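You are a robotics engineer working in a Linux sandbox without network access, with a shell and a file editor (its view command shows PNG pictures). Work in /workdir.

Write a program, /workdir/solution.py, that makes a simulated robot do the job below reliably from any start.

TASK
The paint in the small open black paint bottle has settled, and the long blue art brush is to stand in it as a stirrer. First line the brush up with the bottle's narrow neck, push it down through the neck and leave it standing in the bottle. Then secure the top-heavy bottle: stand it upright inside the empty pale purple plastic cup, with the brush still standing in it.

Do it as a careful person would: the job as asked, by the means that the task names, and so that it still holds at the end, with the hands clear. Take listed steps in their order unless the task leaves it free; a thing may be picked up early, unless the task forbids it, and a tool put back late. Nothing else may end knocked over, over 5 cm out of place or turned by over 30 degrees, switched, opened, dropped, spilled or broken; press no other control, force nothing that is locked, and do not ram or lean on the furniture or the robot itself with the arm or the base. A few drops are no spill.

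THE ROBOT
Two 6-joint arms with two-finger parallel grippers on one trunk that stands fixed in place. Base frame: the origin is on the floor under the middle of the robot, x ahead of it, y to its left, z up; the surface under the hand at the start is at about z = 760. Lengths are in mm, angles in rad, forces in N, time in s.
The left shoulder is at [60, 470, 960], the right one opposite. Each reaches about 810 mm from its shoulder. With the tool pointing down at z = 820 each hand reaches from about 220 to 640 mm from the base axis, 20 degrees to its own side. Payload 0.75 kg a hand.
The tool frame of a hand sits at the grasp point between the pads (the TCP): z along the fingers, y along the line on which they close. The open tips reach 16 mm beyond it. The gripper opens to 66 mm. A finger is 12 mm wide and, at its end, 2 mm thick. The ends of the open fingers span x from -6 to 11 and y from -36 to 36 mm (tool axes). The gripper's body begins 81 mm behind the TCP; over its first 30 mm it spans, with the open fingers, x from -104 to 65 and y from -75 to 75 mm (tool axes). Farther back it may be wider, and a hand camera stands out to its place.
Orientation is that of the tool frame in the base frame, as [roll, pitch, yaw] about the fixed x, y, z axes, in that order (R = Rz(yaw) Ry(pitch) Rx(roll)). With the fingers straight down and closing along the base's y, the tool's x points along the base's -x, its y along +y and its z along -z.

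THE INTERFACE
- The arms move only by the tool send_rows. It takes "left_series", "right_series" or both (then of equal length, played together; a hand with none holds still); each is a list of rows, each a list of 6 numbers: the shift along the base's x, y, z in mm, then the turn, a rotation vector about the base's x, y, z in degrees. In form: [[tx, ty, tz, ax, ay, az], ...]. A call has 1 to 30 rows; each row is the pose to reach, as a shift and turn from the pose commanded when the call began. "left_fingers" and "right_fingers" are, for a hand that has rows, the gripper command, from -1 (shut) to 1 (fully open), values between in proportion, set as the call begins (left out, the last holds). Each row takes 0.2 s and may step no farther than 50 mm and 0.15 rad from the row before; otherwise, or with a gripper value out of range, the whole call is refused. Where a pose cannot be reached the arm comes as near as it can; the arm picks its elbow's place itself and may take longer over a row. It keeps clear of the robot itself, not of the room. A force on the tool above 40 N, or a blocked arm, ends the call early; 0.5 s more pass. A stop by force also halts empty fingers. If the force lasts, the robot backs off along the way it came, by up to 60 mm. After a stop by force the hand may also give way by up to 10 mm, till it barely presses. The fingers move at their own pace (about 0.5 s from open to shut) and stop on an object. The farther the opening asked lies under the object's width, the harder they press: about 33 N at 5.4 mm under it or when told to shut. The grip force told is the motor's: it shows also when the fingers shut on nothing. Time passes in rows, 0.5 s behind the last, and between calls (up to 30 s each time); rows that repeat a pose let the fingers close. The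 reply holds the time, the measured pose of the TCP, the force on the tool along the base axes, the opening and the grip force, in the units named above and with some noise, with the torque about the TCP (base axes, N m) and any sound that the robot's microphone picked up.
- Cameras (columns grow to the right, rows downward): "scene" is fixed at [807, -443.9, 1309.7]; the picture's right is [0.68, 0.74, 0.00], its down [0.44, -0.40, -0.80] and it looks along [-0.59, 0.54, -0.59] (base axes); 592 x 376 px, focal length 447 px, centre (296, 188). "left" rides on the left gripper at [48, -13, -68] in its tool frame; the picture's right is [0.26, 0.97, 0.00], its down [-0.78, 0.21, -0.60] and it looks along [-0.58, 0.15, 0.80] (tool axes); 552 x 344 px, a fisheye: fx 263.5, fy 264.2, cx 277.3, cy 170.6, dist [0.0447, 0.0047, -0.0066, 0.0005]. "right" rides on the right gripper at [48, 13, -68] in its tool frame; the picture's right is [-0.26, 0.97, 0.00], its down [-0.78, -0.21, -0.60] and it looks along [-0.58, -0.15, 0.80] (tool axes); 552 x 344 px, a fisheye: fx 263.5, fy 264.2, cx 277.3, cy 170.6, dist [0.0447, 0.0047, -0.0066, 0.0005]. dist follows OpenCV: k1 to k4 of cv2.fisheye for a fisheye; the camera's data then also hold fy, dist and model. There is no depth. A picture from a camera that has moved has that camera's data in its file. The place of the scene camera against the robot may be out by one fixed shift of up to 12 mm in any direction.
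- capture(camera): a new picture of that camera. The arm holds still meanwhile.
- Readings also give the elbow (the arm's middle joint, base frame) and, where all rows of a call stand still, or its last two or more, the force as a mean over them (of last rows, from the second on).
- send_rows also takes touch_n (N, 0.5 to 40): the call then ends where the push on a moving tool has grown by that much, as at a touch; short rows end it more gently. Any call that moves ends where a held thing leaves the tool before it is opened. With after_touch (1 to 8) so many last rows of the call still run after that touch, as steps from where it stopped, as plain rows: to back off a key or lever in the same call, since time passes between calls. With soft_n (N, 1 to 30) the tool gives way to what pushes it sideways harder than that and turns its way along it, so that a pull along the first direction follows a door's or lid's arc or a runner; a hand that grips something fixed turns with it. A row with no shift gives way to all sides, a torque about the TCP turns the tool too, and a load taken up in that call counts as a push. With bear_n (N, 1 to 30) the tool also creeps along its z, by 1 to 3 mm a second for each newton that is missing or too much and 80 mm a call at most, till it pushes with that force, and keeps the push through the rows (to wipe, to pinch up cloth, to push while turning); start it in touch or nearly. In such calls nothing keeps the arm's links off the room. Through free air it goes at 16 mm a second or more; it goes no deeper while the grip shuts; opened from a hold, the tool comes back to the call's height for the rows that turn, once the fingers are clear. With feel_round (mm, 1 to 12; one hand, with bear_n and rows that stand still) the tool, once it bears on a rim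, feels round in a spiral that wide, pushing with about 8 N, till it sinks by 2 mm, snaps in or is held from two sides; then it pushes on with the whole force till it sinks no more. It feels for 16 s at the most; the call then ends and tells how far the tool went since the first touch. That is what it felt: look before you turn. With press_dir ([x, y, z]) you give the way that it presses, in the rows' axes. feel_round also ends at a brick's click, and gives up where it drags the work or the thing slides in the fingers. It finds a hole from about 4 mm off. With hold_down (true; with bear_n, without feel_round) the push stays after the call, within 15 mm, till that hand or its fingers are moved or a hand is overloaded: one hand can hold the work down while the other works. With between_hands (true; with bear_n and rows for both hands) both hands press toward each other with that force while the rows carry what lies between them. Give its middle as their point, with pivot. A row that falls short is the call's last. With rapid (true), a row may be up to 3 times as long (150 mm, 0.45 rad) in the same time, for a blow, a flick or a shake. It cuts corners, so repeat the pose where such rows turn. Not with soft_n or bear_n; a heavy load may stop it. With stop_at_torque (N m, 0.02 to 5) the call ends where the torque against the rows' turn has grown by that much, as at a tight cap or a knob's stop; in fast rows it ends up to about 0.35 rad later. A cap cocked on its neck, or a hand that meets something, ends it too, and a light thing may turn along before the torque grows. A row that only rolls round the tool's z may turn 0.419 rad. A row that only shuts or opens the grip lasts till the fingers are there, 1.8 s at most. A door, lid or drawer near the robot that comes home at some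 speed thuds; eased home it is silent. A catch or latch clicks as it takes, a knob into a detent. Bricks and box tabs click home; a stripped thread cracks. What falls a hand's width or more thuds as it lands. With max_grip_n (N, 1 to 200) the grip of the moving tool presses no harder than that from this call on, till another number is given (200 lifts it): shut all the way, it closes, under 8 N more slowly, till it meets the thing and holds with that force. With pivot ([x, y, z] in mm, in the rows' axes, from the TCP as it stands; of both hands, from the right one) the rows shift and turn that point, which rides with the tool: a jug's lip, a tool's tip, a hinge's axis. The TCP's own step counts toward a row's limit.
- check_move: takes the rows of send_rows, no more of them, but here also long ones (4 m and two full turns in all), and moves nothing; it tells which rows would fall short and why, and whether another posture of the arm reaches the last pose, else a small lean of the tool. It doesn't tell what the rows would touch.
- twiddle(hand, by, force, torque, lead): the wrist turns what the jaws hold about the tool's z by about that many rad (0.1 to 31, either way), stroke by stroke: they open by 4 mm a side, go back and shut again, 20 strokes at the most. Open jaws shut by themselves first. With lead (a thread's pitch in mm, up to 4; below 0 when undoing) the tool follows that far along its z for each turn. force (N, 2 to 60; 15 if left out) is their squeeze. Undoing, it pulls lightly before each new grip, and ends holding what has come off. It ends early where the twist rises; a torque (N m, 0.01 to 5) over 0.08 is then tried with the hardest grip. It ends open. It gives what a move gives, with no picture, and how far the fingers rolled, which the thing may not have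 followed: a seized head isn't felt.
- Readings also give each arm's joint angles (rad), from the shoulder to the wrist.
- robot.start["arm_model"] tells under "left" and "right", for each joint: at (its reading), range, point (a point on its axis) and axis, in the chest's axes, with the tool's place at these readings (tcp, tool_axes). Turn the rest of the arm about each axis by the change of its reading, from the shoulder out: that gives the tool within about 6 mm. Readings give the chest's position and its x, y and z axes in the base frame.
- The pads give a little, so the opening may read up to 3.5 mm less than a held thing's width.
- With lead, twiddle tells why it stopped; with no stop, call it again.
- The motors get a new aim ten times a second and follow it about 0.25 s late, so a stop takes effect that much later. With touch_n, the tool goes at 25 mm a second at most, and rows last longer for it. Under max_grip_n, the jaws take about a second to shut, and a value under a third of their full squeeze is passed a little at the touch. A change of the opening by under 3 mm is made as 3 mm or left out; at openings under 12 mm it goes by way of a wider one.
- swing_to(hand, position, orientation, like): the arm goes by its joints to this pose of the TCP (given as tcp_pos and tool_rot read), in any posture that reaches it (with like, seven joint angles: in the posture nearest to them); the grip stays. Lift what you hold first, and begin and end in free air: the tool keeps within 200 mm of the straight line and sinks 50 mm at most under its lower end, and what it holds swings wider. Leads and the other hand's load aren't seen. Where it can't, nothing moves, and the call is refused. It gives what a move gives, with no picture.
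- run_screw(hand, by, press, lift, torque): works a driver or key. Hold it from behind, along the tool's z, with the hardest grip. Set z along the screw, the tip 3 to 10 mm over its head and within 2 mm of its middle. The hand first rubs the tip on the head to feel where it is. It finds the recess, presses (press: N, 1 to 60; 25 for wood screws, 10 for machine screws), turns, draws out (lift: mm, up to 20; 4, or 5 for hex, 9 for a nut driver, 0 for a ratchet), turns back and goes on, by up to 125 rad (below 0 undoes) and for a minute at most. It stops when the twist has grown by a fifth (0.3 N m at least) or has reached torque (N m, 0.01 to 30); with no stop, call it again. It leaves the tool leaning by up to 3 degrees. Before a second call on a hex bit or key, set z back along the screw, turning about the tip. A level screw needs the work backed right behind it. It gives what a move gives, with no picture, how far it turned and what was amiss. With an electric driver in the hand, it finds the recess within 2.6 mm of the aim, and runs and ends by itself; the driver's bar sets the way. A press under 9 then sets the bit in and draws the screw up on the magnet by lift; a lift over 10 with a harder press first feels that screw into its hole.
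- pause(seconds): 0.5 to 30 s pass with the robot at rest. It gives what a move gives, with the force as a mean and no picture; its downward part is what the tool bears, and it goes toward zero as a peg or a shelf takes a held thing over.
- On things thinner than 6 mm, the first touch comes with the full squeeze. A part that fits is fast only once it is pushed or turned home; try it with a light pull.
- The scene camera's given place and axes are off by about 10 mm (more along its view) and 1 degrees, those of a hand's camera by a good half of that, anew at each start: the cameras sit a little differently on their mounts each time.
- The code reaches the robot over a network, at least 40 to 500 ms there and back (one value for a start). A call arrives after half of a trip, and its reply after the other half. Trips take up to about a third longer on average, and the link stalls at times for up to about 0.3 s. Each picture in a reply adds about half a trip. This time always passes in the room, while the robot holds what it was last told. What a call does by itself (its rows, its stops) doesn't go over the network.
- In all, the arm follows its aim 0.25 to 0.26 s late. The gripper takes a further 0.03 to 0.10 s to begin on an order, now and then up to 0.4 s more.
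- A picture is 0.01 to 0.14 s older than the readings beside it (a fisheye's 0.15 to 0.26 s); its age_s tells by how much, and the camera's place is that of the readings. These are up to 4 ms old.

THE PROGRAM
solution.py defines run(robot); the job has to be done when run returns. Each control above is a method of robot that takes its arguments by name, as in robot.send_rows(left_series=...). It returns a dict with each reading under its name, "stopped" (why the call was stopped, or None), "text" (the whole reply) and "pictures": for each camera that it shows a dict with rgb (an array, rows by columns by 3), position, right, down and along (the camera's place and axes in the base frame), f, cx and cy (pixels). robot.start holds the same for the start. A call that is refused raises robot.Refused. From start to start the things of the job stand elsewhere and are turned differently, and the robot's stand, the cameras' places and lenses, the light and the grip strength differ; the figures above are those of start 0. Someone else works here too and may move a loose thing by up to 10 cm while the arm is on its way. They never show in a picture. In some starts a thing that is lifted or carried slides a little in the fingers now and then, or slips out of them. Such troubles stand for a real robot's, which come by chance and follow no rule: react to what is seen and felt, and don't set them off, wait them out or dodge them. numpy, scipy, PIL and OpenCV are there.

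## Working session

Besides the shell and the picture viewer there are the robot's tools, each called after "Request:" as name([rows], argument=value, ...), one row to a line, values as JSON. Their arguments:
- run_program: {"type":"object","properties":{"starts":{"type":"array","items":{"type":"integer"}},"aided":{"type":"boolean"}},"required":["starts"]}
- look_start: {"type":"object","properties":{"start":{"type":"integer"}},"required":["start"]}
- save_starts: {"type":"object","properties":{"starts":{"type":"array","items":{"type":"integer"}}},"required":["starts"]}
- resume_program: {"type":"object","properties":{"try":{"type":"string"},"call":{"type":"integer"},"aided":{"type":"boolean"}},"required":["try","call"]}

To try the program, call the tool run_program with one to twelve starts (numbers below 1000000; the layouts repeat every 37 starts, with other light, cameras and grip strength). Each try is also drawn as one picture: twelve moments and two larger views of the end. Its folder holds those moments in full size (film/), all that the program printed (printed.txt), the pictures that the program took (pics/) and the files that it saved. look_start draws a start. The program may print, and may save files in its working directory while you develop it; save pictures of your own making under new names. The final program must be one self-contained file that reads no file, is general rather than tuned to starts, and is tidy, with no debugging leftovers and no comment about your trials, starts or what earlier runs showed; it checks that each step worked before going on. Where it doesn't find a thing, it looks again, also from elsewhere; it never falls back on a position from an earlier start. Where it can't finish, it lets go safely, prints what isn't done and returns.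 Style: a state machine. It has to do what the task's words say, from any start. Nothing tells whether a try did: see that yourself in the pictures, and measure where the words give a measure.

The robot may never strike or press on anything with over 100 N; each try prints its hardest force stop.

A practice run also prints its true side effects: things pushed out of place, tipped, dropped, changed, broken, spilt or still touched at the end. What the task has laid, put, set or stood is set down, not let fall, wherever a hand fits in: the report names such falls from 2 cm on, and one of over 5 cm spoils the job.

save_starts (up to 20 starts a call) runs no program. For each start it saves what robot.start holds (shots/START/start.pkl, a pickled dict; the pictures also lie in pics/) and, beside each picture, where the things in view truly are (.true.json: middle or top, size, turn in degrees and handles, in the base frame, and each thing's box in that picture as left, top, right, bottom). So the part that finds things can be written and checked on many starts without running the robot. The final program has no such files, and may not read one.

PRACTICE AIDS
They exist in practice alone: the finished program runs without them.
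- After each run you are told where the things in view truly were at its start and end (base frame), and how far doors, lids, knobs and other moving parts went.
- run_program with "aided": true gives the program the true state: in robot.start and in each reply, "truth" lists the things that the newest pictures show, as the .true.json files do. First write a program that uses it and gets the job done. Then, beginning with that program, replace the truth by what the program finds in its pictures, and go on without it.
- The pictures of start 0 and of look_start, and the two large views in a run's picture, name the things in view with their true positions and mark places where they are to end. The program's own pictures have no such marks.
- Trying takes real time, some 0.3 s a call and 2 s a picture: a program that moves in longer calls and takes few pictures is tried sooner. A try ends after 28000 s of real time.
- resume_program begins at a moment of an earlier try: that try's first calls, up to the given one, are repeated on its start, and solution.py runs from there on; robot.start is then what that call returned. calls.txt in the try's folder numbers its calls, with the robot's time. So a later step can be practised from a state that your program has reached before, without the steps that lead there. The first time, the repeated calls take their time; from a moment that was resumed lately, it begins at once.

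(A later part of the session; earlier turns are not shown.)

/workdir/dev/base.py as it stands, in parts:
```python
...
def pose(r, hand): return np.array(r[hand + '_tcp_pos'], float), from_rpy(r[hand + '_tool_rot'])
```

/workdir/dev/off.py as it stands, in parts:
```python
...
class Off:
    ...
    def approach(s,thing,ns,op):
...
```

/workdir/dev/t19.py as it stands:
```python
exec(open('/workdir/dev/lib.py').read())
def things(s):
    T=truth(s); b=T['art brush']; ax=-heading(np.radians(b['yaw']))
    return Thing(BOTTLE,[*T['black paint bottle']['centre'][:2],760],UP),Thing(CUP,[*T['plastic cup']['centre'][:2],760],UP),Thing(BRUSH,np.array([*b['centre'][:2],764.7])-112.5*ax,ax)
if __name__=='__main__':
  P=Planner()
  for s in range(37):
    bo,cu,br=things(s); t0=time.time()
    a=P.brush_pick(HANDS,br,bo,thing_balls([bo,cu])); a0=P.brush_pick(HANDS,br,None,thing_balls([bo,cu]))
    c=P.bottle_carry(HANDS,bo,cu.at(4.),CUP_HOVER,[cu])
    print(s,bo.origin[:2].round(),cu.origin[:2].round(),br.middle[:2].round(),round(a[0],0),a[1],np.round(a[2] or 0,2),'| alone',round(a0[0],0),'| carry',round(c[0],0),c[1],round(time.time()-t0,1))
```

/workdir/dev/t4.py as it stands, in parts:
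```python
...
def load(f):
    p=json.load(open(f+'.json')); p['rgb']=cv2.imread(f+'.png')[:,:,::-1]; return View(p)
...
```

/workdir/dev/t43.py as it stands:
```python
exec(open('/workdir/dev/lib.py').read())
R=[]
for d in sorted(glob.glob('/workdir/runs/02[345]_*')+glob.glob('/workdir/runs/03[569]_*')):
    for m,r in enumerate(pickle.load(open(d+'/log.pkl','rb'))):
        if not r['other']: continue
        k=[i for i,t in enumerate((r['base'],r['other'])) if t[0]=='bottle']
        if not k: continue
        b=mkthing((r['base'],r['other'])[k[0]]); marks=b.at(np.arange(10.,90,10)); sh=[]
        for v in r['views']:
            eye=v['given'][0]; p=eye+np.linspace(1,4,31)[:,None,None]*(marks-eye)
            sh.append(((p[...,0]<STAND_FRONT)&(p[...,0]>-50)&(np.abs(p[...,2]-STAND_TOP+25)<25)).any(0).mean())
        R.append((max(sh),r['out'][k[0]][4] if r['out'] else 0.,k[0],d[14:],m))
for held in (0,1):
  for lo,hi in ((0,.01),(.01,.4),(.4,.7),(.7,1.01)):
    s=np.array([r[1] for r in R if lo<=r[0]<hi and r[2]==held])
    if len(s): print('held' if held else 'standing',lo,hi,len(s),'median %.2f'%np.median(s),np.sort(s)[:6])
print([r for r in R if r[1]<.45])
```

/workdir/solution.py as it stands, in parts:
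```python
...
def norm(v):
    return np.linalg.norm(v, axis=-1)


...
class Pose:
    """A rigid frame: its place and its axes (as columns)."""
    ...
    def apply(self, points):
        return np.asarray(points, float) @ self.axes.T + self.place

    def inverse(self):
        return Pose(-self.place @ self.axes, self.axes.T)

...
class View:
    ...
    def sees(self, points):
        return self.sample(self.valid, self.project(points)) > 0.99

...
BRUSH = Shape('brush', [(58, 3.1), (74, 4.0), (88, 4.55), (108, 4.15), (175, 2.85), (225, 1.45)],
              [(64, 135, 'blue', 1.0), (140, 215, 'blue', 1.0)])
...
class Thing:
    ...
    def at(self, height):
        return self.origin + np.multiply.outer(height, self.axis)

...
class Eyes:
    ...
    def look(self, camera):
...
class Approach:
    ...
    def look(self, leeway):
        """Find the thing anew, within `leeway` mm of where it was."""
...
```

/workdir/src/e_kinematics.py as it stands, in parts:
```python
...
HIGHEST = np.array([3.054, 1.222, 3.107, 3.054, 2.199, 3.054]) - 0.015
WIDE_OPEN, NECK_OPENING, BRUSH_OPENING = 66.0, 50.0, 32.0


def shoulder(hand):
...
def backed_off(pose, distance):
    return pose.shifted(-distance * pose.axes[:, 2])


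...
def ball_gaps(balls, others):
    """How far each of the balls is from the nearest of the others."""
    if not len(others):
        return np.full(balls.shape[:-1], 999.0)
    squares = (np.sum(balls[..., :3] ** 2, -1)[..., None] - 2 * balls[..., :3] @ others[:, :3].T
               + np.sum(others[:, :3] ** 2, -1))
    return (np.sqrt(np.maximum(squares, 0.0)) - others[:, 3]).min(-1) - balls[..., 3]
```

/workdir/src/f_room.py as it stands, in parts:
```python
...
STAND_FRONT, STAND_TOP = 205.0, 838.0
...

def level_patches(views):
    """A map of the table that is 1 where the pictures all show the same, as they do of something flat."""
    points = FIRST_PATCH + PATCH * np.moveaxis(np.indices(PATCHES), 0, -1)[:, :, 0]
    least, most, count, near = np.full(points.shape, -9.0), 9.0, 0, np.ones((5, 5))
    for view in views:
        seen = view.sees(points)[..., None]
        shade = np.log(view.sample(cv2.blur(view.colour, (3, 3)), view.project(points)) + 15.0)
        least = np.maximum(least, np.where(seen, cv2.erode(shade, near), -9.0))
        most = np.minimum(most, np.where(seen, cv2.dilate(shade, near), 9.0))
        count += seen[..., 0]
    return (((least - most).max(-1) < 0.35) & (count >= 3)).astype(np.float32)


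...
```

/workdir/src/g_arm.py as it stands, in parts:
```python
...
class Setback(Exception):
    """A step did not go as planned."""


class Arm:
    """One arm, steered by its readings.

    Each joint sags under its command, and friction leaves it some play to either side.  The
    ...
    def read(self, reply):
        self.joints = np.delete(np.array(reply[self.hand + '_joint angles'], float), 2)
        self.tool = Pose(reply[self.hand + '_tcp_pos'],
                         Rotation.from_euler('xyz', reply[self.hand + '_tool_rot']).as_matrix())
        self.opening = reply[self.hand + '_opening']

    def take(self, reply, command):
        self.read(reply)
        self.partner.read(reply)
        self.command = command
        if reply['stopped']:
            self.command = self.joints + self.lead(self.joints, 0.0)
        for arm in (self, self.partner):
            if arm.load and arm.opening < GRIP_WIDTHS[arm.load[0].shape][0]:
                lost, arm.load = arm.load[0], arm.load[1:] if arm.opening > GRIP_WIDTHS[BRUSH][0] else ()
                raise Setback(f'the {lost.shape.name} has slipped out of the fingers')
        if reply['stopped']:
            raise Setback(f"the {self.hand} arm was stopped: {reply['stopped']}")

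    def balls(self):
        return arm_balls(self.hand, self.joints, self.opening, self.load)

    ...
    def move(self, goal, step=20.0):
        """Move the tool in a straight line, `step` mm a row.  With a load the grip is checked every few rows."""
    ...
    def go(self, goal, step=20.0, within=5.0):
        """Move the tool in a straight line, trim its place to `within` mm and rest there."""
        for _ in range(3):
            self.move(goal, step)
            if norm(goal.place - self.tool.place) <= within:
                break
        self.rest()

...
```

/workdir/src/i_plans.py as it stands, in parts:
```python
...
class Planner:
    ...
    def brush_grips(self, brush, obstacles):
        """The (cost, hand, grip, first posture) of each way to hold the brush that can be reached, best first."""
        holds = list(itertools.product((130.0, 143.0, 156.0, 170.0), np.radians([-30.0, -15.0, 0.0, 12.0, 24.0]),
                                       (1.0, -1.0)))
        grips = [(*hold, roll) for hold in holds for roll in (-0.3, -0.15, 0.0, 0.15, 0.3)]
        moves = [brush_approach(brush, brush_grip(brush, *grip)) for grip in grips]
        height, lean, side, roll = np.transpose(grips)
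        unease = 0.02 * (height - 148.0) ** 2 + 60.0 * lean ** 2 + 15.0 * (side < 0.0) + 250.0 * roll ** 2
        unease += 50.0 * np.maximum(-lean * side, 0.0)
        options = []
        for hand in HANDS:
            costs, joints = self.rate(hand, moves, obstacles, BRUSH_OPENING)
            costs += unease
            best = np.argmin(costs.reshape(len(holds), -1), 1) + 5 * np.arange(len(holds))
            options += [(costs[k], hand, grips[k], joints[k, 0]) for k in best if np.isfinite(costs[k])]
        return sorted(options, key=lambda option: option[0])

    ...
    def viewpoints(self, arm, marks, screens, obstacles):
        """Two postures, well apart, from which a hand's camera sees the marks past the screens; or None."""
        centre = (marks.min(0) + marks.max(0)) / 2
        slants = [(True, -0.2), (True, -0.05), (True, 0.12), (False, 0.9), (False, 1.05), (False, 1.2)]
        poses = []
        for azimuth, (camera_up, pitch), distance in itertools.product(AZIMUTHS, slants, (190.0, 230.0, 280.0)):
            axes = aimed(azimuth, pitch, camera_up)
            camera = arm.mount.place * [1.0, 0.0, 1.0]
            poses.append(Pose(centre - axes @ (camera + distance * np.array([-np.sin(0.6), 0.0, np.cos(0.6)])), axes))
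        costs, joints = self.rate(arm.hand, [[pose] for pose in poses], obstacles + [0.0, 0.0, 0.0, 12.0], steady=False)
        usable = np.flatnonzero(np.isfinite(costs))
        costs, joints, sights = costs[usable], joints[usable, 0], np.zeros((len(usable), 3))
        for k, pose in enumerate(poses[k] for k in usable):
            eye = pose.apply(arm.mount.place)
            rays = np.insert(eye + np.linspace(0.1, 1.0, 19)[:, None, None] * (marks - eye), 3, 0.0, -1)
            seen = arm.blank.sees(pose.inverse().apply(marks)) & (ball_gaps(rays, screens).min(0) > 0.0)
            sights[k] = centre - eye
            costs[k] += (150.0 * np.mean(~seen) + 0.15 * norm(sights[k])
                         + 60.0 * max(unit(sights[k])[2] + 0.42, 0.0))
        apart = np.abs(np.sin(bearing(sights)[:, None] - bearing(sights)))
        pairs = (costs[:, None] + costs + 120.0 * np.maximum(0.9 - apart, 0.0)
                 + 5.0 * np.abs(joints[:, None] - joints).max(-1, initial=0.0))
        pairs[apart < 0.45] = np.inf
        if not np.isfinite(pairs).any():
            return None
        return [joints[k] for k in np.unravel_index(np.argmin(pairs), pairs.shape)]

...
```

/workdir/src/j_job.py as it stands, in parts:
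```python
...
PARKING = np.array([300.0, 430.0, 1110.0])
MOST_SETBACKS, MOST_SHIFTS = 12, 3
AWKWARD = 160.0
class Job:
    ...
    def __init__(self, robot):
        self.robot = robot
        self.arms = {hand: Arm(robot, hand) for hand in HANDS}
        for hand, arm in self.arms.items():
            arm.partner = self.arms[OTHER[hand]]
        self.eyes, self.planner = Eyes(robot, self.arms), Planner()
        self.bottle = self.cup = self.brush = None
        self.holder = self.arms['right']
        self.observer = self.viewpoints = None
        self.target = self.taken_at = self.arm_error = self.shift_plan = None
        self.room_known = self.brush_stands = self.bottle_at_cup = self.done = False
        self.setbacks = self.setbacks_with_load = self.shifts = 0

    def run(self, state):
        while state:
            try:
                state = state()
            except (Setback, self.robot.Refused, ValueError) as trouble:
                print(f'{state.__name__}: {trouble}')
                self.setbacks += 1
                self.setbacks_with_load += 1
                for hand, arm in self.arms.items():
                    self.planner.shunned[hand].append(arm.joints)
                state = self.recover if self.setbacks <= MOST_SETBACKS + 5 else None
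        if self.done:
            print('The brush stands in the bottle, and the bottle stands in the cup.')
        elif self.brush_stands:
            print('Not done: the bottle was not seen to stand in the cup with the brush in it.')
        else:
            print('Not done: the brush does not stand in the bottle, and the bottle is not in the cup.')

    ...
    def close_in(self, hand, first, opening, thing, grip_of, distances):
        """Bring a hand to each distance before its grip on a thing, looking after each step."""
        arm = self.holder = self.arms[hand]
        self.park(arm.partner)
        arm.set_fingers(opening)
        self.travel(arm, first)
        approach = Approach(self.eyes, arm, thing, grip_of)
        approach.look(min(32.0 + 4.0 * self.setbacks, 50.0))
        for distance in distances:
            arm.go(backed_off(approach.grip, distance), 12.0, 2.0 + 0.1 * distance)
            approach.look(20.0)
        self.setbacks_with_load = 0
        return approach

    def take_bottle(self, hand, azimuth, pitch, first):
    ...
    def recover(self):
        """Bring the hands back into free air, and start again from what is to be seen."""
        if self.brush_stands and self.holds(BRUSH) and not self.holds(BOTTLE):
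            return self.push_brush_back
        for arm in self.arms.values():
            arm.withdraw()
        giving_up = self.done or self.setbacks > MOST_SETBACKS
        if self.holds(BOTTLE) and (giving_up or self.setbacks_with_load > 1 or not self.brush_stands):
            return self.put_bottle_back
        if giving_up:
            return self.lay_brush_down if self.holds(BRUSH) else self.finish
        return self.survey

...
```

```bash
cd /workdir && cat src/c_x_search.py; cat dev/t27.py; cat dev/t41.py; cat dev/lib.py; cat dev/debug.py
```

```text
# ---------------------------------------------------------------- finding things in pictures

WHOLE = (-np.inf, np.inf)


def likeness(view, shape, origins, axes, extent=WHOLE):
    """How much the picture looks like the shape at each of many places, from 0 to 1.

    Only heights of the shape within `extent` are looked at.
    """
    axes = np.broadcast_to(axes, origins.shape)
    sight = origins + axes * (shape.low + shape.high) / 2 - view.pose.place
    aside = unit(np.cross(axes, sight))[:, None]
    front = np.cross(axes[:, None], aside)
    margin = (3.0 + 2.5 * norm(sight) / view.focal[0])[:, None, None]
    score = np.ones(len(origins))
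    for low, high, kind, weight in shape.bands:
        heights = np.linspace(max(low, extent[0]), min(high, extent[1]), 9)
        if heights[-1] - heights[0] < 0.25 * (high - low):
            continue
        spine = origins[:, None] + heights[:, None] * axes[:, None]
        radius = shape.radius(heights)[None, :, None]
        angles = (0.0,) if shape is BRUSH else (-0.7, 0.0, 0.7)
        inner = [view.project(spine + radius * (aside * np.sin(angle) + front * np.cos(angle))) for angle in angles]
        seen, fits = (view.sample(image, np.hstack(inner)) for image in (view.valid, view.maps[kind]))
        band = np.sum(fits * seen, 1) / np.maximum(seen.sum(1), 0.6 * seen.shape[1])
        for side, rim in ((-1.0, inner[0]), (1.0, inner[-1])):
            beside = view.project(spine + aside * (radius + margin) * side)
            contrast = smooth_step(norm(view.sample(view.colour, beside) - view.sample(view.colour, rim)), 20.0, 60.0)
            seen, alike = view.sample(view.valid, beside), view.sample(view.maps[kind], beside) * (1.0 - 0.7 * contrast)
            band *= 1.0 - 0.75 * np.mean(alike * seen + 0.4 * (1.0 - seen), 1)
        score *= 1.0 - weight * (1.0 - band)
    return np.sqrt(score)


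def best_places(shape, origins, axes, scores, count, apart, standing):
    """The best few of the places scored, each that far apart from the better ones."""
    axes = np.broadcast_to(axes, origins.shape)
    middles = origins + axes * (shape.low + shape.high) / 2
    found, scores = [], scores.copy()
    while len(found) < count and scores.max() > 0.15:
        k = np.argmax(scores)
        found.append(Thing(shape, origins[k], axes[k], standing))
        scores[norm(middles - middles[k]) < apart] = 0.0
    return found


def search_table(view, shape):
    """Likely places of a shape that rests on the table within the arms' reach."""
    step = 3.0 if shape is BRUSH else 5.0
    x, y = np.meshgrid(np.arange(200.0, 700.0, step), np.arange(-450.0, 450.0, step))
    places = np.column_stack([x.ravel(), y.ravel(), np.full(x.size, TABLE)])
    if shape is BRUSH:
        places += BRUSH_LYING * UP
        hint = view.sample(view.maps['blue'] * view.valid, view.project(places))
        places = places[np.argsort(-hint)[:min(600, np.sum(hint > 0.35))]]
        axes = np.tile(heading(np.radians(np.arange(0.0, 180.0, 2.0))), (len(places), 1))
        origins = np.repeat(places, 90, 0) - axes * (shape.low + shape.high) / 2
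    else:
        low, high, kind, _ = shape.bands[0]
        hint = view.sample(view.maps[kind] * view.valid, view.project(places + UP * (low + high) / 2))
        origins, axes = places[hint > 0.3], UP
    if not len(origins):
        return []
    scores = likeness(view, shape, origins, axes)
    return best_places(shape, origins, axes, scores, 4, 0.45 * (shape.high - shape.low), True)


def search_near(view, guess, spread, tilt, extent=WHOLE):
    """The likeliest places within `spread` mm and `tilt` rad of a guess."""
    middle = guess.middle
    sight = unit(middle - view.pose.place)
    aside = unit(np.cross(guess.axis, sight))
    slender = guess.shape is BRUSH
    steps = np.arange(-spread, spread + 0.1, 1.5 if slender else 3.0)
    depths = [0.0] if slender else norm(middle - view.pose.place) * np.array([-0.1, 0.0, 0.1])
    shifts = np.array(list(itertools.product(steps, [0.0] if slender else steps, depths)))
    shifts = shifts @ [aside, np.cross(sight, aside), sight]
    tilts = np.linspace(-tilt, tilt, 2 * round(tilt / (0.02 if slender else 0.11)) + 1)
    axes = np.tile([turn(sight * angle) @ guess.axis for angle in tilts], (len(shifts), 1))
    shifts = np.repeat(shifts, len(tilts), 0)
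    origins = middle + shifts - axes * norm(middle - guess.origin)
    scores = likeness(view, guess.shape, origins, axes, extent) / (1.0 + 0.5 * (norm(shifts) / spread) ** 2)
    return best_places(guess.shape, origins, axes, scores, 4 if slender else 8, 13.0, guess.standing)


def handle_along(view, brush, heights):
    """At heights on a brush's line: whether the picture shows the handle (1), something else (-1) or
    nothing to tell by (0); and how wide the handle is there."""
    spine = brush.at(heights)
    sight = spine - view.pose.place
    half = 6.0 + 2.5 * norm(sight) / view.focal[0]
    aside = unit(np.cross(brush.axis, sight)) * half[:, None]
    pixels = view.project(spine[:, None] + aside[:, None] * np.linspace(-1.0, 1.0, 17)[:, None])
    tinted = view.sample(view.maps['tinted'], pixels)
    shown, ground = tinted[:, 7:10].max(1), tinted[:, [0, -1]].min(1)
    dark = view.sample(view.maps['dark'], pixels[:, 8])
    trust = view.sample(view.valid, pixels[:, 8]) * (1.0 - dark * (1.0 - shown)) * (1.0 - ground)
    return trust * (2.0 * shown - 1.0), view.sample(view.maps['blue'], pixels).mean(1) * half


def slide_along(view, brush, reach, extent=WHOLE):
    """Shift the brush along its line to where the picture shows the handle.

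    Gives how clearly the handle is thicker at the bristles' end (below 0: at the other end).
    """
    shifts = np.arange(-reach, reach + 0.1, 0.5)
    heights = np.arange(BRUSH.low - reach, BRUSH.high + reach + 0.1, 0.5)
    shown, width = handle_along(view, brush, heights)
    shown[(heights < extent[0]) | (heights > extent[1])] = 0.0
    length = len(heights) - len(shifts) + 1
    best = np.argmax(np.convolve(shown, np.ones(length), 'valid') - 0.4 * np.abs(shifts))
    brush.origin = brush.at(shifts[best])
    handle = slice(best, best + length)
    weight = np.maximum(shown[handle], 1e-6)
    along = heights[handle] - np.average(heights[handle], weights=weight)
    return -np.mean(weight * along * width[handle]) / 25.0


def sighting(view, thing, extent=WHOLE, may_turn=False, screens=()):
    """Fit a thing that was roughly found to one picture.  Gives it in the camera's frame, with its `score`."""
    pose, given = view.pose, view.given
    view.given, thing, taper = pose, thing.copy(), 0.0
    if thing.shape is BRUSH:
        taper = slide_along(view, thing, 90.0 if may_turn else 45.0, extent)
        if may_turn and taper < 0.0:
            thing, taper = thing.reversed(), -taper
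    fit([view], [thing], screens=screens)
    seen = thing.moved(view.pose.inverse())
    seen.support, seen.taper = thing.support, taper
    seen.score = thing.support * likeness(view, thing.shape, thing.origin[None], thing.axis, extent)[0]
    view.pose, view.given = pose, given
    return seen


# ---------------------------------------------------------------- fitting things and cameras to pictures

def robust_solution(rows, targets, weights, prior_rows, prior_targets, scale):
    """Least squares that pays less and less heed to rows that miss by more than `scale`."""
    solution = np.zeros(rows.shape[1])
    for spread in (3.0, 2.0, 1.0, 1.0):
        heed = weights / (1.0 + ((rows @ solution - targets) / (scale * spread)) ** 2)
        normal = rows.T @ (rows * heed[:, None]) + prior_rows.T @ prior_rows
        solution = np.linalg.solve(normal + 1e-6 * np.eye(len(normal)),
                                   rows.T @ (heed * targets) + prior_rows.T @ prior_targets)
    return solution


def end_marks(view, brush):
    """Marks that draw each end of the handle to where the picture clearly shows it."""
    steps, marks = np.arange(-45.0, 45.1, 0.5), []
    for end, way in ((BRUSH.low, -1.0), (BRUSH.high, 1.0)):
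        shown = handle_along(view, brush, end + way * steps)[0]
        k = np.clip(np.argmax(np.cumsum(shown) - 0.2 * np.abs(steps)), 20, len(steps) - 21)
        clear = min(shown[k - 20:k - 2].mean(), -shown[k + 3:k + 15].mean())
        point = brush.at(end)
        sight = brush.at(end + way * steps[k]) - view.pose.place
        normal = way * unit(np.cross(sight, np.cross(brush.axis, sight)))
        gain = 0.3 * view.focal[0] / norm(sight)
        offset = way * steps[k] * (brush.axis @ normal) * gain
        marks.append((point, normal, offset, 40.0 * smooth_step(clear, 0.4, 0.8), gain))
    return [np.array(column) for column in zip(*marks)]


def outline_marks(view, thing, screens, reach):
    """Points of a thing's outline, their normals, and the offset, weight and scale of the edges near them."""
    eye = view.pose.place
    points, normals = thing.outline(eye, max(1.5, 3.0 * norm(thing.middle - eye) / view.focal[0]))
    shown = view.sees(points)
    for other in screens:
        if other.shape is not thing.shape:
            shown &= ~other.hides(points, eye)
    points, normals = points[shown], normals[shown]
    kinds = thing.shape.kinds((points - thing.origin) @ thing.axis)
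    edges = view.edges(points, normals, kinds, reach) if len(points) else (np.zeros(0),) * 3
    marks = points, normals, *edges
    if thing.shape is BRUSH:
        marks = [np.concatenate(pair) for pair in zip(marks, end_marks(view, thing))]
    return marks, max(len(points), 0.6 * len(shown), 10)


def sighting_marks(view, thing, seen):
    """Marks that draw both ends of a thing onto the lines of sight on which they were seen."""
    ends = np.array([thing.shape.low, thing.shape.high] * 2, float)
    points, aims = thing.at(ends), view.pose.apply(seen.at(ends))
    sight = aims - view.pose.place
    normals = unit(np.cross(view.pose.axes @ seen.axis, sight))
    normals[2:] = np.cross(unit(sight[2:]), normals[2:])
    gain = view.focal[0] / norm(sight)
    return points, normals, np.sum((aims - points) * normals, 1) * gain, np.array([2.0, 2.0, 0.5, 0.5]), gain


def fit(views, things, sightings=None, screens=()):
    """Move the things and the cameras until the outlines match the pictures.

    `sightings` maps (view number, thing number) to the thing as found in that picture alone;
    without it every thing must already lie within a few pixels of its place in every picture.
    Each thing's `support` becomes the least share of its outline that lies on a clear edge.
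    """
    first = [thing.copy() for thing in things]
    pairs = list(sightings or itertools.product(range(len(views)), range(len(things))))
    size = 6 * (len(views) + len(things)) + len(pairs)
    bloom, counts = np.zeros(len(pairs)), np.ones(len(pairs))
    for reach in (0, 0, 0, 4, 3, 2, 2) if sightings else (6, 4, 3, 2, 2):
        rows, targets, weights, owners = [], [], [], []
        for number, (v, t) in enumerate(pairs):
            view = views[v]
            thing = things[t] if things[t].standing else things[t].moved(view.drift)
            if reach:
                marks, counts[number] = outline_marks(view, thing, [*things, *screens], reach)
            else:
                marks = sighting_marks(view, thing, sightings[v, t])
            points, normals, offset, weight, gain = marks
            block = np.zeros((len(points), size))
            column = 6 * (len(views) + t)
            block[:, 6 * v:6 * v + 6] = -np.hstack([normals, np.cross(points - view.pose.place, normals)])
            block[:, column:column + 6] = np.hstack([normals, np.cross(points - thing.middle, normals)])
            block *= gain[:, None]
            block[:, size - len(pairs) + number] = reach > 0
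            rows.append(block)
            targets.append(offset - bloom[number])
            weights.append(weight)
            owners.append(np.full(len(points), number))
        rows, targets, weights, owners = np.vstack(rows), *map(np.concatenate, (targets, weights, owners))
        step = robust_solution(rows, targets, weights, *fit_priors(views, things, first, bloom),
                               max(0.7, reach / 4.0) if reach else 10.0)
        for v, view in enumerate(views):
            view.pose = view.pose.turned(step[6 * v + 3:6 * v + 6], view.pose.place).shifted(step[6 * v:6 * v + 3])
        for t, thing in enumerate(things):
            change = step[6 * (len(views) + t):][:6]
            moved = thing.moved(Pose().turned(change[3:], thing.middle).shifted(change[:3]))
            thing.origin, thing.axis = moved.origin, moved.axis
        bloom += step[size - len(pairs):]
    agrees = (np.abs(rows @ step - targets) < 1.2) & (weights > 0.25)
    for t, thing in enumerate(things):
        thing.support = min((np.sum(agrees[owners == number]) / counts[number]
                             for number, pair in enumerate(pairs) if pair[1] == t), default=0.0)


def fit_priors(views, things, first, bloom):
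    """Rows that hold the cameras near their readings and the things near where they began."""
    size = 6 * (len(views) + len(things)) + len(bloom)
    rows, targets = np.zeros((size, size)), np.zeros(size)
    eye = np.eye(3)
    for v, view in enumerate(views):
        shift, twist = slice(6 * v, 6 * v + 3), slice(6 * v + 3, 6 * v + 6)
        error = view.pose @ view.given.inverse()
        pivot = error.apply(view.pivot)
        rows[shift, shift] = eye / view.slack[0]
        rows[shift, twist] = np.cross(pivot - view.pose.place, eye) / view.slack[0]
        targets[shift] = (view.pivot - pivot) / view.slack[0]
        rows[twist, twist] = eye / view.slack[1]
        targets[twist] = -turn_vector(error.axes) / view.slack[1]
    for t, (thing, start) in enumerate(zip(things, first), len(views)):
        shift, twist = slice(6 * t, 6 * t + 3), slice(6 * t + 3, 6 * t + 6)
        place_slack, axis_slack = np.full(3, 60.0), np.full(3, 0.2)
        if thing.standing:
            start, place_slack[2] = start.on_table(), 0.1
            axis_slack = np.array([0.3, 0.3, 0.002]) if thing.shape is BRUSH else np.full(3, 0.001)
        rows[shift, shift] = eye / place_slack
        targets[shift] = (start.middle - thing.middle) / place_slack
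        rows[twist, twist] = np.cross(thing.axis, eye) / axis_slack[:, None] + 5.0 * np.outer(thing.axis, thing.axis)
        targets[twist] = (start.axis - thing.axis) / axis_slack
    index = np.arange(size - len(bloom), size)
    rows[index, index], targets[index] = 1.0 / 0.2, -bloom / 0.2
    return rows, targets


exec(open('/workdir/dev/st.py').read())
exec(open('/workdir/dev/t19.py').read().split("if __name__")[0].split('\n',1)[1])
R0=Room(*roomviews('022_start21')[:2])
def room_for(s):
    T=truth(s)
    for n,c in (('ball of twine',(480,350)),('pen pot',(350,360)),('lever punch',(602,-270)),('awl',(618,-142))):
        if n in T: d=np.round((np.array(T[n]['centre'][:2])-c)/10).astype(int); break
    R=copy.copy(R0); ix=np.clip(np.arange(CELLS[0])-d[0],0,CELLS[0]-1); iy=np.clip(np.arange(CELLS[1])-d[1],0,CELLS[1]-1)
    R.distance=R0.distance[ix][:,iy]; R.bare=R0.bare[ix][:,iy]; return R
P=Planner(); rng=np.random.default_rng(1)
def one(s,bo,cu,br,quiet=False):
    t0=time.time(); G=P.brush_grips(br,thing_balls([bo,cu])); a=P.brush_pick(G,br,bo,cu)
    c=P.bottle_carry(bo,cu.at(4.),CUP_HOVER,[cu]); sh=''
    if a[0]>130 or c[0]>130: z=P.bottle_shift(bo,cu,br); sh=(round(z[0]),(z[1]-bo.origin)[:2].round().tolist(),z[2][1]) if np.isfinite(z[0]) else 'NONE'
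    if sh or not quiet or a[0]>50 or c[0]>50: print(s,bo.origin[:2].round(),cu.origin[:2].round(),br.middle[:2].round(),round(a[0],0),a[1],np.round(a[2] or 0,2),'| alone',G and round(G[0][0],0),'| carry',round(c[0],0),c[1],np.round(c[2:5] if c[1] else 0,2),sh,round(time.time()-t0,1))
if __name__=='__main__':
  for s in range(37):
    bo,cu,br=things(s); P.room=room_for(s)
    if sys.argv[1]=='0': one(s,bo,cu,br,len(sys.argv)>2); continue
    for k in range(3):
        for _ in range(200):
            T=[bo,cu,br]; T[k]=T[k].moved(Pose().turned(UP*rng.uniform(-.4,.4),T[k].middle).shifted(heading(rng.uniform(0,7))*rng.uniform(50,100)))
            B=thing_balls([T[k]])
            if ball_gaps(B,thing_balls(T[:k]+T[k+1:])).min()>15 and 290<T[k].middle[0]<560 and (P.room.bare_around(B[:,:3])-B[:,3]).min()>5: break
        else: continue
        one((s,k),*T,True)
exec(open('/workdir/dev/t27.py').read().rsplit('if __name__',1)[0])
rng=np.random.default_rng(int(sys.argv[1])); n=bad=shift=0
for s in range(37):
    bo,cu,br=things(s); P.room=room_for(s)
    for rep in range(3):
        for _ in range(200):
            b=br.moved(Pose().shifted(heading(rng.uniform(0,7))*rng.uniform(60,100))); B=thing_balls([b])
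            if ball_gaps(B,thing_balls([bo,cu])).min()>0 and B[:,0].min()>250 and (P.room.bare_around(B[:,:3])-B[:,3]).min()>0: break
        else: continue
        n+=1; G=P.brush_grips(b,thing_balls([bo,cu])); a=P.brush_pick(G,b,bo,cu)[0]
        if a>160:
            shift+=1
            if a>300:
                z=P.bottle_shift(bo,cu,b)[0]
                print(s,bo.origin[:2].round(),cu.origin[:2].round(),b.middle[:2].round(),round(np.degrees(bearing(b.axis))),'pick',round(a,0),'alone',G and round(G[0][0],0),'shift',round(z,0),flush=True)
                bad+=not np.isfinite(min(a,z))
print(n,'cases',shift,'awkward',bad,'infeasible')
import glob,pickle,json,sys,time
for f in sorted(glob.glob('/workdir/src/*.py')): exec(compile(open(f).read(),f,'exec'))
np.set_printoptions(linewidth=200,suppress=True,precision=2)
def shot(s): return pickle.load(open(f'/workdir/shots/{s}/start.pkl','rb'))
def truth(s):
    T={}
    for c in ['scene','left','right']:
        for t in json.load(open(f'/workdir/shots/{s}/pics/000_{c}.true.json'))['things']: T.setdefault(t['name'],t)
    return T
def loadpic(f):
    p=json.load(open(f+'.json')); p['rgb']=cv2.imread(f+'.png')[:,:,::-1]; return p
def rpose(r,h): return Pose(r[h+'_tcp_pos'],Rotation.from_euler('xyz',r[h+'_tool_rot']).as_matrix())
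def canvas(v,k=2): return cv2.resize((255*np.clip(v.colour[:,:,::-1]/255.,0,1)**0.7).astype(np.uint8),None,fx=k,fy=k,interpolation=cv2.INTER_CUBIC)
def dots(im,px,col,k=2,r=1):
    for p in px:
        if np.abs(p).max()<5000: cv2.circle(im,(int((p[0]+.5)*k*8-4),int((p[1]+.5)*k*8-4)),r*8,col,-1,cv2.LINE_AA,3)
def handview(pic,tool,opening,mount=None):
    v=View(pic); nominal=tool.inverse()@v.given
    if mount is None: mount,q=fit_mount([(v,opening)],nominal); v.mq=q
    v.mount=mount; v.given=v.pose=tool@mount; v.pivot=tool.place; v.slack=(10.,0.06); v.mask(finger_cover(v,tool,opening)); return v
def overlay(v,things,k=2):
    im=canvas(v,k); m=cv2.resize(v.valid,None,fx=k,fy=k)<0.5; im[m]=im[m]*0.7+np.array([60,0,0])
    for t in things:
        p,n=t.outline(v.pose.place,4.); 
        if len(p): dots(im,v.project(p),(0,255,0),k)
    return im
def tile(ims,cols,f='/workdir/dev/g.png'):
    H=max(i.shape[0] for i in ims);W=max(i.shape[1] for i in ims); ims=[cv2.copyMakeBorder(i,0,H-i.shape[0],0,W-i.shape[1],0) for i in ims]
    while len(ims)%cols: ims.append(ims[0]*0)
    cv2.imwrite(f,np.vstack([np.hstack(ims[i:i+cols]) for i in range(0,len(ims),cols)]))
SH={'bottle':BOTTLE,'cup':CUP,'brush':BRUSH}
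def mkthing(t): 
    if t is None: return None
    x=Thing(SH[t[0]],t[1],t[2],t[3]); x.support=t[4]; return x
def mkview(run,i,final=False):
    n,cam,meta=i['pic']; caps=[int(l.split()[0]) for l in open(run+'/calls.txt') if l.strip().endswith('capture')]; f=[x for x in sorted(glob.glob(f'{run}/pics/*.png'),key=lambda x:int(x.split('/')[-1].split('_')[0])) if '/000_' not in x][caps.index(n)-len(caps)]
    p=dict(meta); p['rgb']=cv2.imread(f)[:,:,::-1]; v=View(p,i['wood']); v.given=Pose(*i['given']); v.pose=Pose(*i['pose']) if final else v.given; v.drift=Pose(*i['drift'])
    if i['tool']:
        v.tool=Pose(*i['tool']); v.pivot=i.get('pivot',v.tool.place); v.slack=i.get('slack',(10.,.06)); v.mask(finger_cover(v,v.tool,i['opening']))
    return v
def record(run,m,final=False):
    run=run if run.startswith('/') else glob.glob(f'/workdir/runs/{run}*')[0]
    r=pickle.load(open(run+'/log.pkl','rb'))[m]; return r,[mkview(run,i,final) for i in r['views']]


# ======== debug
import pickle, time, traceback
np.set_printoptions(linewidth=200,suppress=True,precision=1)
DBG={'n':0,'truth':{},'log':[],'job':None}
def dlog(*a):
    with open('debug.txt','a') as f: print(*a,file=f)
def canvas(v,k=2): return cv2.resize((255*np.clip(v.colour[:,:,::-1]/255.,0,1)**0.7).astype(np.uint8),None,fx=k,fy=k,interpolation=cv2.INTER_CUBIC)
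class Spy:
    def __init__(s,r): s.r=r; s.start=r.start; s.Refused=r.Refused; s.calls=0; s.note(r.start)
    def note(s,r):
        for t in r.get('truth') or []: DBG['truth'][t['name']]=t
        if 'time' in r: DBG['time']=r['time']
    def __getattr__(s,name):
        def call(**kw):
            r=getattr(s.r,name)(**kw); s.calls+=1; s.note(r); DBG['call']=s.calls
            if name=='capture' and DBG.get('savepics'): cv2.imwrite(f'p{s.calls}.png',r['pictures'][kw['camera']]['rgb'][:,:,::-1])
            if name=='capture': DBG['pic']=(s.calls,kw['camera'],{k:v for k,v in r['pictures'][kw['camera']].items() if k!='rgb'})
            else:
                extra=[l for l in r['text'].split('\n') if not l.startswith(('time','left_','right_','chest','stops so far','left joints','right joints'))]
                if extra: dlog('   TEXT',s.calls,extra)
                f=max(norm(np.array(r[h+'_force'])) for h in HANDS)
                if f>32: dlog('   FORCE',s.calls,round(f))
            return r
        return call
_look=Eyes.look
def look(s,c):
    v=_look(s,c); v.pic=DBG['pic']; return v
Eyes.look=look
def vinfo(v): return dict(pic=v.pic,pivot=v.pivot,slack=v.slack,given=(v.given.place,v.given.axes),pose=(v.pose.place,v.pose.axes),tool=v.tool and (v.tool.place,v.tool.axes),opening=v.opening,wood=v.wood,drift=(v.drift.place,v.drift.axes))
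def tinfo(t): return t and (t.shape.name,t.origin,t.axis,t.standing,t.support)
_measure=measure
def measure(views,base,other=None,hidden=WHOLE,spread=45.):
    rec=dict(base=tinfo(base),other=tinfo(other),hidden=hidden,spread=spread,out=None,truth=dict(DBG['truth']))
    try:
        out=_measure(views,base,other,hidden,spread); rec['out']=[tinfo(t) for t in out]
        s=' '.join(f'{t.shape.name} {t.origin} sup {t.support:.2f}' for t in out)
        if other: s+=f' offset {out[1].origin-out[0].origin} tilt {np.degrees(out[1].axis[:2])}'
        else: v=views[0]; e=v.pose@v.given.inverse(); s+=f' hand err {e.apply(v.pivot)-v.pivot} {np.degrees(turn_vector(e.axes))}'
        dlog(f"  M{len(DBG['log'])}",[v.pic[0] for v in views],s)
        if other and DBG['truth']:
            N={'bottle':'black paint bottle','cup':'plastic cup','brush':'art brush'}; H={'bottle':48,'cup':36.5,'brush':112.5}
            a,b=(DBG['truth'].get(N[t.shape.name]) for t in out)
            if a and b: dlog('      true centre diff',np.subtract(b['centre'],a['centre']),'measured',out[1].at(H[other.shape.name])-out[0].at(H[base.shape.name]),'tilts',a.get('tilt'),b.get('tilt'))
        return out
    except Setback as e:
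        dlog(f"  M{len(DBG['log'])}",[v.pic[0] for v in views],'FAILED',e); raise
    finally:
        rec['views']=[vinfo(v) for v in views]; DBG['log'].append(rec)
def trace(cls,name,fmt):
    f=getattr(cls,name)
    def g(s,*a,**k):
        t0=time.process_time(); r=f(s,*a,**k); m=fmt(s,a,r)
        if m is not None: dlog(f"  [{DBG.get('call')}] {name}",m,f'({time.process_time()-t0:.1f}s)' if time.process_time()-t0>1 else '')
        return r
    setattr(cls,name,g)
trace(Arm,'move',lambda s,a,r:f'{s.hand[0]} to {a[0].place} err {s.tool.place-a[0].place}')
trace(Arm,'swing',lambda s,a,r:f'{s.hand[0]} {np.round(a[0]*100).astype(int)} at {s.tool.place} err {s.tool.place-tool_pose(s.hand,a[0]).place}')
trace(Arm,'set_fingers',lambda s,a,r:f'{s.hand[0]} {a[0]} -> {s.opening}')
trace(Job,'ease_down',lambda s,a,r:f'{a[0]} -> {np.array(r)}')
import sys, os
def top(): return sys._getframe(3).f_code.co_name!='bottle_shift'
trace(Planner,'brush_pick',lambda s,a,r:f'{r[0]:.0f} {r[1]} {np.round(r[2] or 0,2).tolist()}' if top() else None)
trace(Planner,'bottle_carry',lambda s,a,r:f'{r[0]:.0f} {r[1]} {np.round([x or 0 for x in r[2:5]],2).tolist()}' if top() else None)
trace(Planner,'bottle_shift',lambda s,a,r:f'{r[0]:.0f} {r[1]}')
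trace(Arm,'touch_down',lambda s,a,r:f'{r and round(r,1)}')
trace(Planner,'viewpoints',lambda s,a,r:f'{r is not None}')
trace(Eyes,'calibrate',lambda s,a,r:f'{a[0].mount.place-a[0].nominal_mount.place}')
for _n in [n for n in vars(Job) if n in ('survey','pick_brush','line_up','push_down','check_brush','lift_bottle','lower_bottle','check_end','recover','shift_bottle','carry_bottle','put_bottle_back','push_brush_back','lay_brush_down','finish')]:
    def _w(f,n):
        def g(s):
            dlog(f"== {n} call {DBG.get('call')} t {DBG.get('time')}")
            with open(f"state_{DBG.get('call') or 0}.pkl",'wb') as fh: PK(fh).dump((n,s))
            try: r=f(s)
            except Exception as e: dlog('!!',type(e).__name__,e); raise
            if n=='survey': dlog('  ',[(t.shape.name,t.origin.round().tolist()[:2],round(float(t.support),2)) for t in (s.bottle,s.cup,s.brush) if t]); np.save('room.npy',(s.planner.room.distance==0).sum(2))
            return None if os.path.exists('/workdir/dev/survey_only') else r
        g.__name__=n; return g
    setattr(Job,_n,_w(getattr(Job,_n),_n))
class PK(pickle.Pickler):
    def persistent_id(s,o):
        if isinstance(o,Spy): return 'ROBOT'
        if isinstance(o,Shape): return o.name.upper()
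        if isinstance(o,type) and globals().get(o.__name__) is o and o.__module__==Job.__module__: return o.__name__
class UP_(pickle.Unpickler):
    def persistent_load(s,k): return DBG['robot'] if k=='ROBOT' else globals()[k]
def run(robot):
    import os
    spy=DBG['robot']=Spy(robot)
    try:
        if robot.start['time']>0.5:
            f=open('/workdir/dev/resume.txt').read().strip(); n,job=UP_(open(f,'rb')).load(); spy.calls=DBG['call']=int(f.split('_')[-1][:-4])
            if os.path.exists('/workdir/dev/hook.py'): exec(open('/workdir/dev/hook.py').read(),globals(),dict(job=job))
            job.run(getattr(job,n))
        else: job=Job(spy); job.run(job.survey)
    finally: pickle.dump(DBG['log'],open('log.pkl','wb'))
_Room=Room.__init__
def _room(s,views,things):
    things=list(things)
    if views: pickle.dump(([dict(colour=v.colour.astype(np.float16),valid=v.valid>0,pose=(v.pose.place,v.pose.axes),focal=v.focal,centre=v.centre,fisheye=v.fisheye) for v in views],[tinfo(t) for t in things],DBG['truth']),open('roomviews.pkl','wb'))
    _Room(s,views,things)
Room.__init__=_room
```

```bash
cd /workdir && python - <<'EOF'
import re
def sub(f, a, b):
    s = open(f).read(); assert s.count(a) == 1, (f, a, s.count(a)); open(f, 'w').write(s.replace(a, b))

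# line of sight helper
sub('src/e_kinematics.py', '''    return (np.sqrt(np.maximum(squares, 0.0)) - others[:, 3]).min(-1) - balls[..., 3]
''', '''    return (np.sqrt(np.maximum(squares, 0.0)) - others[:, 3]).min(-1) - balls[..., 3]


def in_sight(eye, marks, screens):
    """Whether each of the marks can be seen from a point, past balls that screen them."""
    rays = eye + np.linspace(0.1, 1.0, 19)[:, None, None] * (marks - eye)
    return ball_gaps(np.insert(rays, 3, 0.0, -1), screens).min(0) > 0.0
''')
sub('src/e_kinematics.py', '''WIDE_OPEN, NECK_OPENING, BRUSH_OPENING = 66.0, 50.0, 32.0
''', '''WIDE_OPEN, NECK_OPENING, BRUSH_OPENING = 66.0, 50.0, 32.0
HAND_CAMERA = np.array([48.0, 0.0, -68.0])
''')
sub('src/f_room.py', '''def level_patches(views):''', '''def before_stand(eye, marks):
    """Whether each of the marks has the robot's dark stand behind it, as seen from a point."""
    x, _, z = np.moveaxis(eye + np.linspace(1.0, 4.0, 31)[:, None, None] * (marks - eye), -1, 0)
    return ((x > -50.0) & (x < STAND_FRONT) & (z > STAND_TOP - 50.0) & (z < STAND_TOP)).any(0)


def level_patches(views):''')
sub('src/i_plans.py', '''            rays = np.insert(eye + np.linspace(0.1, 1.0, 19)[:, None, None] * (marks - eye), 3, 0.0, -1)
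            seen = arm.blank.sees(pose.inverse().apply(marks)) & (ball_gaps(rays, screens).min(0) > 0.0)
            sights[k] = centre - eye
            costs[k] += (150.0 * np.mean(~seen) + 0.15 * norm(sights[k])
''', '''            seen = arm.blank.sees(pose.inverse().apply(marks)) & in_sight(eye, marks, screens)
            sights[k] = centre - eye
            costs[k] += (150.0 * np.mean(~seen) + 60.0 * np.mean(before_stand(eye, marks)) + 0.15 * norm(sights[k])
''')
sub('src/i_plans.py', '''            camera = arm.mount.place * [1.0, 0.0, 1.0]
            poses.append(Pose(centre - axes @ (camera + distance * np.array([-np.sin(0.6), 0.0, np.cos(0.6)])), axes))
''', '''            mark = HAND_CAMERA + distance * np.array([-np.sin(0.6), 0.0, np.cos(0.6)])
            poses.append(Pose(centre - axes @ mark, axes))
''')
sub('src/i_plans.py', '''        unease += 50.0 * np.maximum(-lean * side, 0.0)
''', '''        unease += 50.0 * np.maximum(-lean * side, 0.0)
        ends = brush.at(np.add.outer([BRUSH.low, BRUSH.high], [-15.0, 0.0, 15.0]).ravel())
        unease += [80.0 * np.mean(~in_sight(move[0].apply(HAND_CAMERA), ends, obstacles)) for move in moves]
''')

# slips are counted apart from other setbacks
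sub('src/g_arm.py', '''    """A step did not go as planned."""
''', '''    """A step did not go as planned."""


class Slip(Setback):
    """A held thing has left the fingers."""
''')
sub('src/g_arm.py', "raise Setback(f'the {lost.shape.name} has slipped", "raise Slip(f'the {lost.shape.name} has slipped")
sub('src/j_job.py', 'MOST_SETBACKS, MOST_SHIFTS = 12, 3', 'MOST_SETBACKS, MOST_SLIPS, MOST_SHIFTS = 14, 14, 3')
sub('src/j_job.py', 'self.setbacks = self.setbacks_with_load = self.shifts = 0', 'self.setbacks = self.setbacks_with_load = self.slips = self.shifts = 0')
sub('src/j_job.py', '''                state = state()
            except (Setback''', '''                state = state()
            except Slip as slip:
                print(f'{state.__name__}: {slip}')
                self.slips += 1
                state = self.recover
            except (Setback''')
sub('src/j_job.py', 'giving_up = self.done or self.setbacks > MOST_SETBACKS', 'giving_up = self.done or self.setbacks > MOST_SETBACKS or self.slips > MOST_SLIPS')

# a clear look at the brush before the fingers go down
sub('src/j_job.py', '''        approach.look(min(32.0 + 4.0 * self.setbacks, 50.0))
        for distance in distances:
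            arm.go(backed_off(approach.grip, distance), 12.0, 2.0 + 0.1 * distance)
            approach.look(20.0)
''', '''        approach.look(min(32.0 + 4.0 * self.setbacks, 50.0))
        if thing.shape is BRUSH and approach.thing.support < 0.7 - 0.06 * self.setbacks:
            raise Setback('the brush does not show clearly from here')
        for distance in distances:
            arm.go(backed_off(approach.grip, distance), 12.0, 2.0 + 0.1 * distance)
            approach.look(20.0)
''')
EOF
./mk && awk 'length>120' solution.py | wc -l; python dev/t43.py
```

```text
1900 solution.py
0
standing 0 0.01 205 median 0.85 [0.   0.4  0.47 0.67 0.69 0.69]
held 0 0.01 48 median 0.71 [0.48 0.53 0.54 0.6  0.6  0.62]
held 0.01 0.4 21 median 0.70 [0.   0.51 0.59 0.64 0.64 0.65]
held 0.4 0.7 18 median 0.68 [0.   0.   0.5  0.63 0.64 0.64]
held 0.7 1.01 3 median 0.64 [0.59 0.64 0.68]
[(np.float64(0.625), 0.0, 1, '024_start8', 27), (np.float64(0.0), 0.0, 0, '025_start19', 3), (np.float64(0.5), 0.0, 1, '025_start19', 14), (np.float64(0.375), 0.0, 1, '035_start22', 10), (np.float64(0.0), np.float64(0.3950617283950617), 0, '036_start1009', 7)]
```

```bash
cd /workdir && python dev/t27.py 0 q 2>&1 | tail -20; cat > dev/t44.py <<'EOF'
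exec(open('/workdir/dev/lib.py').read())
F=[];L=[]
for d in sorted(glob.glob('/workdir/runs/02[345]_*')+glob.glob('/workdir/runs/03[569]_*')):
    for m,r in enumerate(pickle.load(open(d+'/log.pkl','rb'))):
        if r['other'] or r['base'][0]!='brush' or not r['out']: continue
        (F if r['spread']>20 else L).append((round(float(r['out'][0][4]),2),d[14:],m))
print('first',len(F),sorted(F)[:6]); print('later',len(L),sorted(L)[:6])
EOF
python dev/t44.py
```

```text
0 [450. 191.] [413.  37.] [ 439. -107.] 107.0 right [143.     0.     1.    -0.15] | alone 12.0 | carry 37.0 left [ 0.    0.35 -0.7 ]  0.5
2 [500. 195.] [397.  -4.] [ 486. -164.] inf None 0 | alone 7.0 | carry 28.0 left [-0.35  0.21 -1.22] (93, [-69.0, -58.0], 'left') 12.8
3 [382. 142.] [298.  23.] [ 397. -208.] 20.0 right [143.     0.     1.    -0.15] | alone 6.0 | carry 71.0 right [1.57 0.35 1.92]  0.4
4 [500. 181.] [388. 142.] [461. -83.] 270.0 right [170.    0.    1.    0.3] | alone 38.0 | carry 33.0 left [-1.92  0.35 -2.09] (162, [16.0, -89.0], 'left') 16.1
9 [480. 199.] [327. 101.] [373. -91.] 445.0 right [170.   0.  -1.   0.] | alone 1.0 | carry 73.0 left [ 0.    0.35 -1.05] (154, [-23.0, -128.0], 'left') 7.2
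12 [442.  89.] [325.  24.] [389.  -9.] 131.0 right [130.    -0.26   1.     0.  ] | alone 71.0 | carry 11.0 left [-0.87  0.21 -1.57] (144, [18.0, -30.0], 'left') 10.6
14 [374. 120.] [374.  18.] [473.  17.] 103.0 left [143.     0.42   1.     0.15] | alone 98.0 | carry 60.0 left [-2.27  0.35 -2.09]  0.2
16 [385.  94.] [349.  16.] [ 448. -183.] 25.0 right [143.     0.21   1.    -0.15] | alone 1.0 | carry 74.0 left [-0.52  0.21 -1.05]  0.2
17 [494. 123.] [381. 176.] [360. -58.] 58.0 right [156.   0.  -1.   0.] | alone 15.0 | carry 49.0 left [-1.75  0.35 -2.27]  0.4
19 [416. 136.] [328.  38.] [463. -34.] 70.0 right [156.    0.    1.   -0.3] | alone 37.0 | carry 49.0 left [-0.35  0.35 -1.22]  0.3
21 [486. -72.] [300.  73.] [423.  32.] 61.0 left [143.     0.21   1.     0.  ] | alone 34.0 | carry 15.0 right [0.87 0.21 1.92]  0.3
24 [438. 165.] [ 346. -123.] [ 460. -168.] 71.0 right [156.   0.   1.   0.] | alone 24.0 | carry 79.0 left [-0.17  0.35 -0.87]  0.4
26 [465. 144.] [353.  97.] [ 478. -206.] 104.0 right [156.   0.  -1.   0.] | alone 24.0 | carry 130.0 right [1.4  0.21 1.4 ]  0.3
27 [431. 156.] [ 375. -147.] [395. -32.] 79.0 right [143.     0.     1.     0.15] | alone 34.0 | carry 62.0 left [-0.35  0.21 -1.4 ]  0.7
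30 [448.  68.] [402. -13.] [ 435. -197.] 11.0 right [156.     0.21   1.     0.  ] | alone 1.0 | carry 66.0 left [-0.35  0.35 -0.7 ]  0.5
31 [416. -20.] [ 353. -153.] [ 493. -106.] 53.0 right [143.     0.     1.    -0.15] | alone 28.0 | carry 29.0 right [1.92 0.35 1.92]  0.7
34 [494.  36.] [378. 129.] [325. -89.] 56.0 right [143.     0.     1.     0.15] | alone 44.0 | carry 25.0 left [-1.57  0.35 -2.09]  0.6Traceback (most recent call last):
  File "/workdir/dev/t44.py", line 6, in <module>
    (F if r['spread']>20 else L).append((round(float(r['out'][0][4]),2),d[14:],m))
          ~^^^^^^^^^^
KeyError: 'spread'
```

```bash
cd /workdir && sed -i "s/r\['spread'\]/r.get('spread',45)/" dev/t44.py && python dev/t44.py
```

```text
first 106 [(0.6, '023_start14', 1), (0.72, '023_start14', 11), (0.8, '023_start14', 15), (0.82, '023_start26', 5), (0.82, '024_start4', 12), (0.82, '024_start4', 15)]
later 125 [(0.79, '039_start1011', 2), (0.8, '024_start9', 22), (0.81, '035_start35', 5), (0.81, '036_start999', 10), (0.82, '024_start8', 11), (0.83, '036_start1003', 7)]
```

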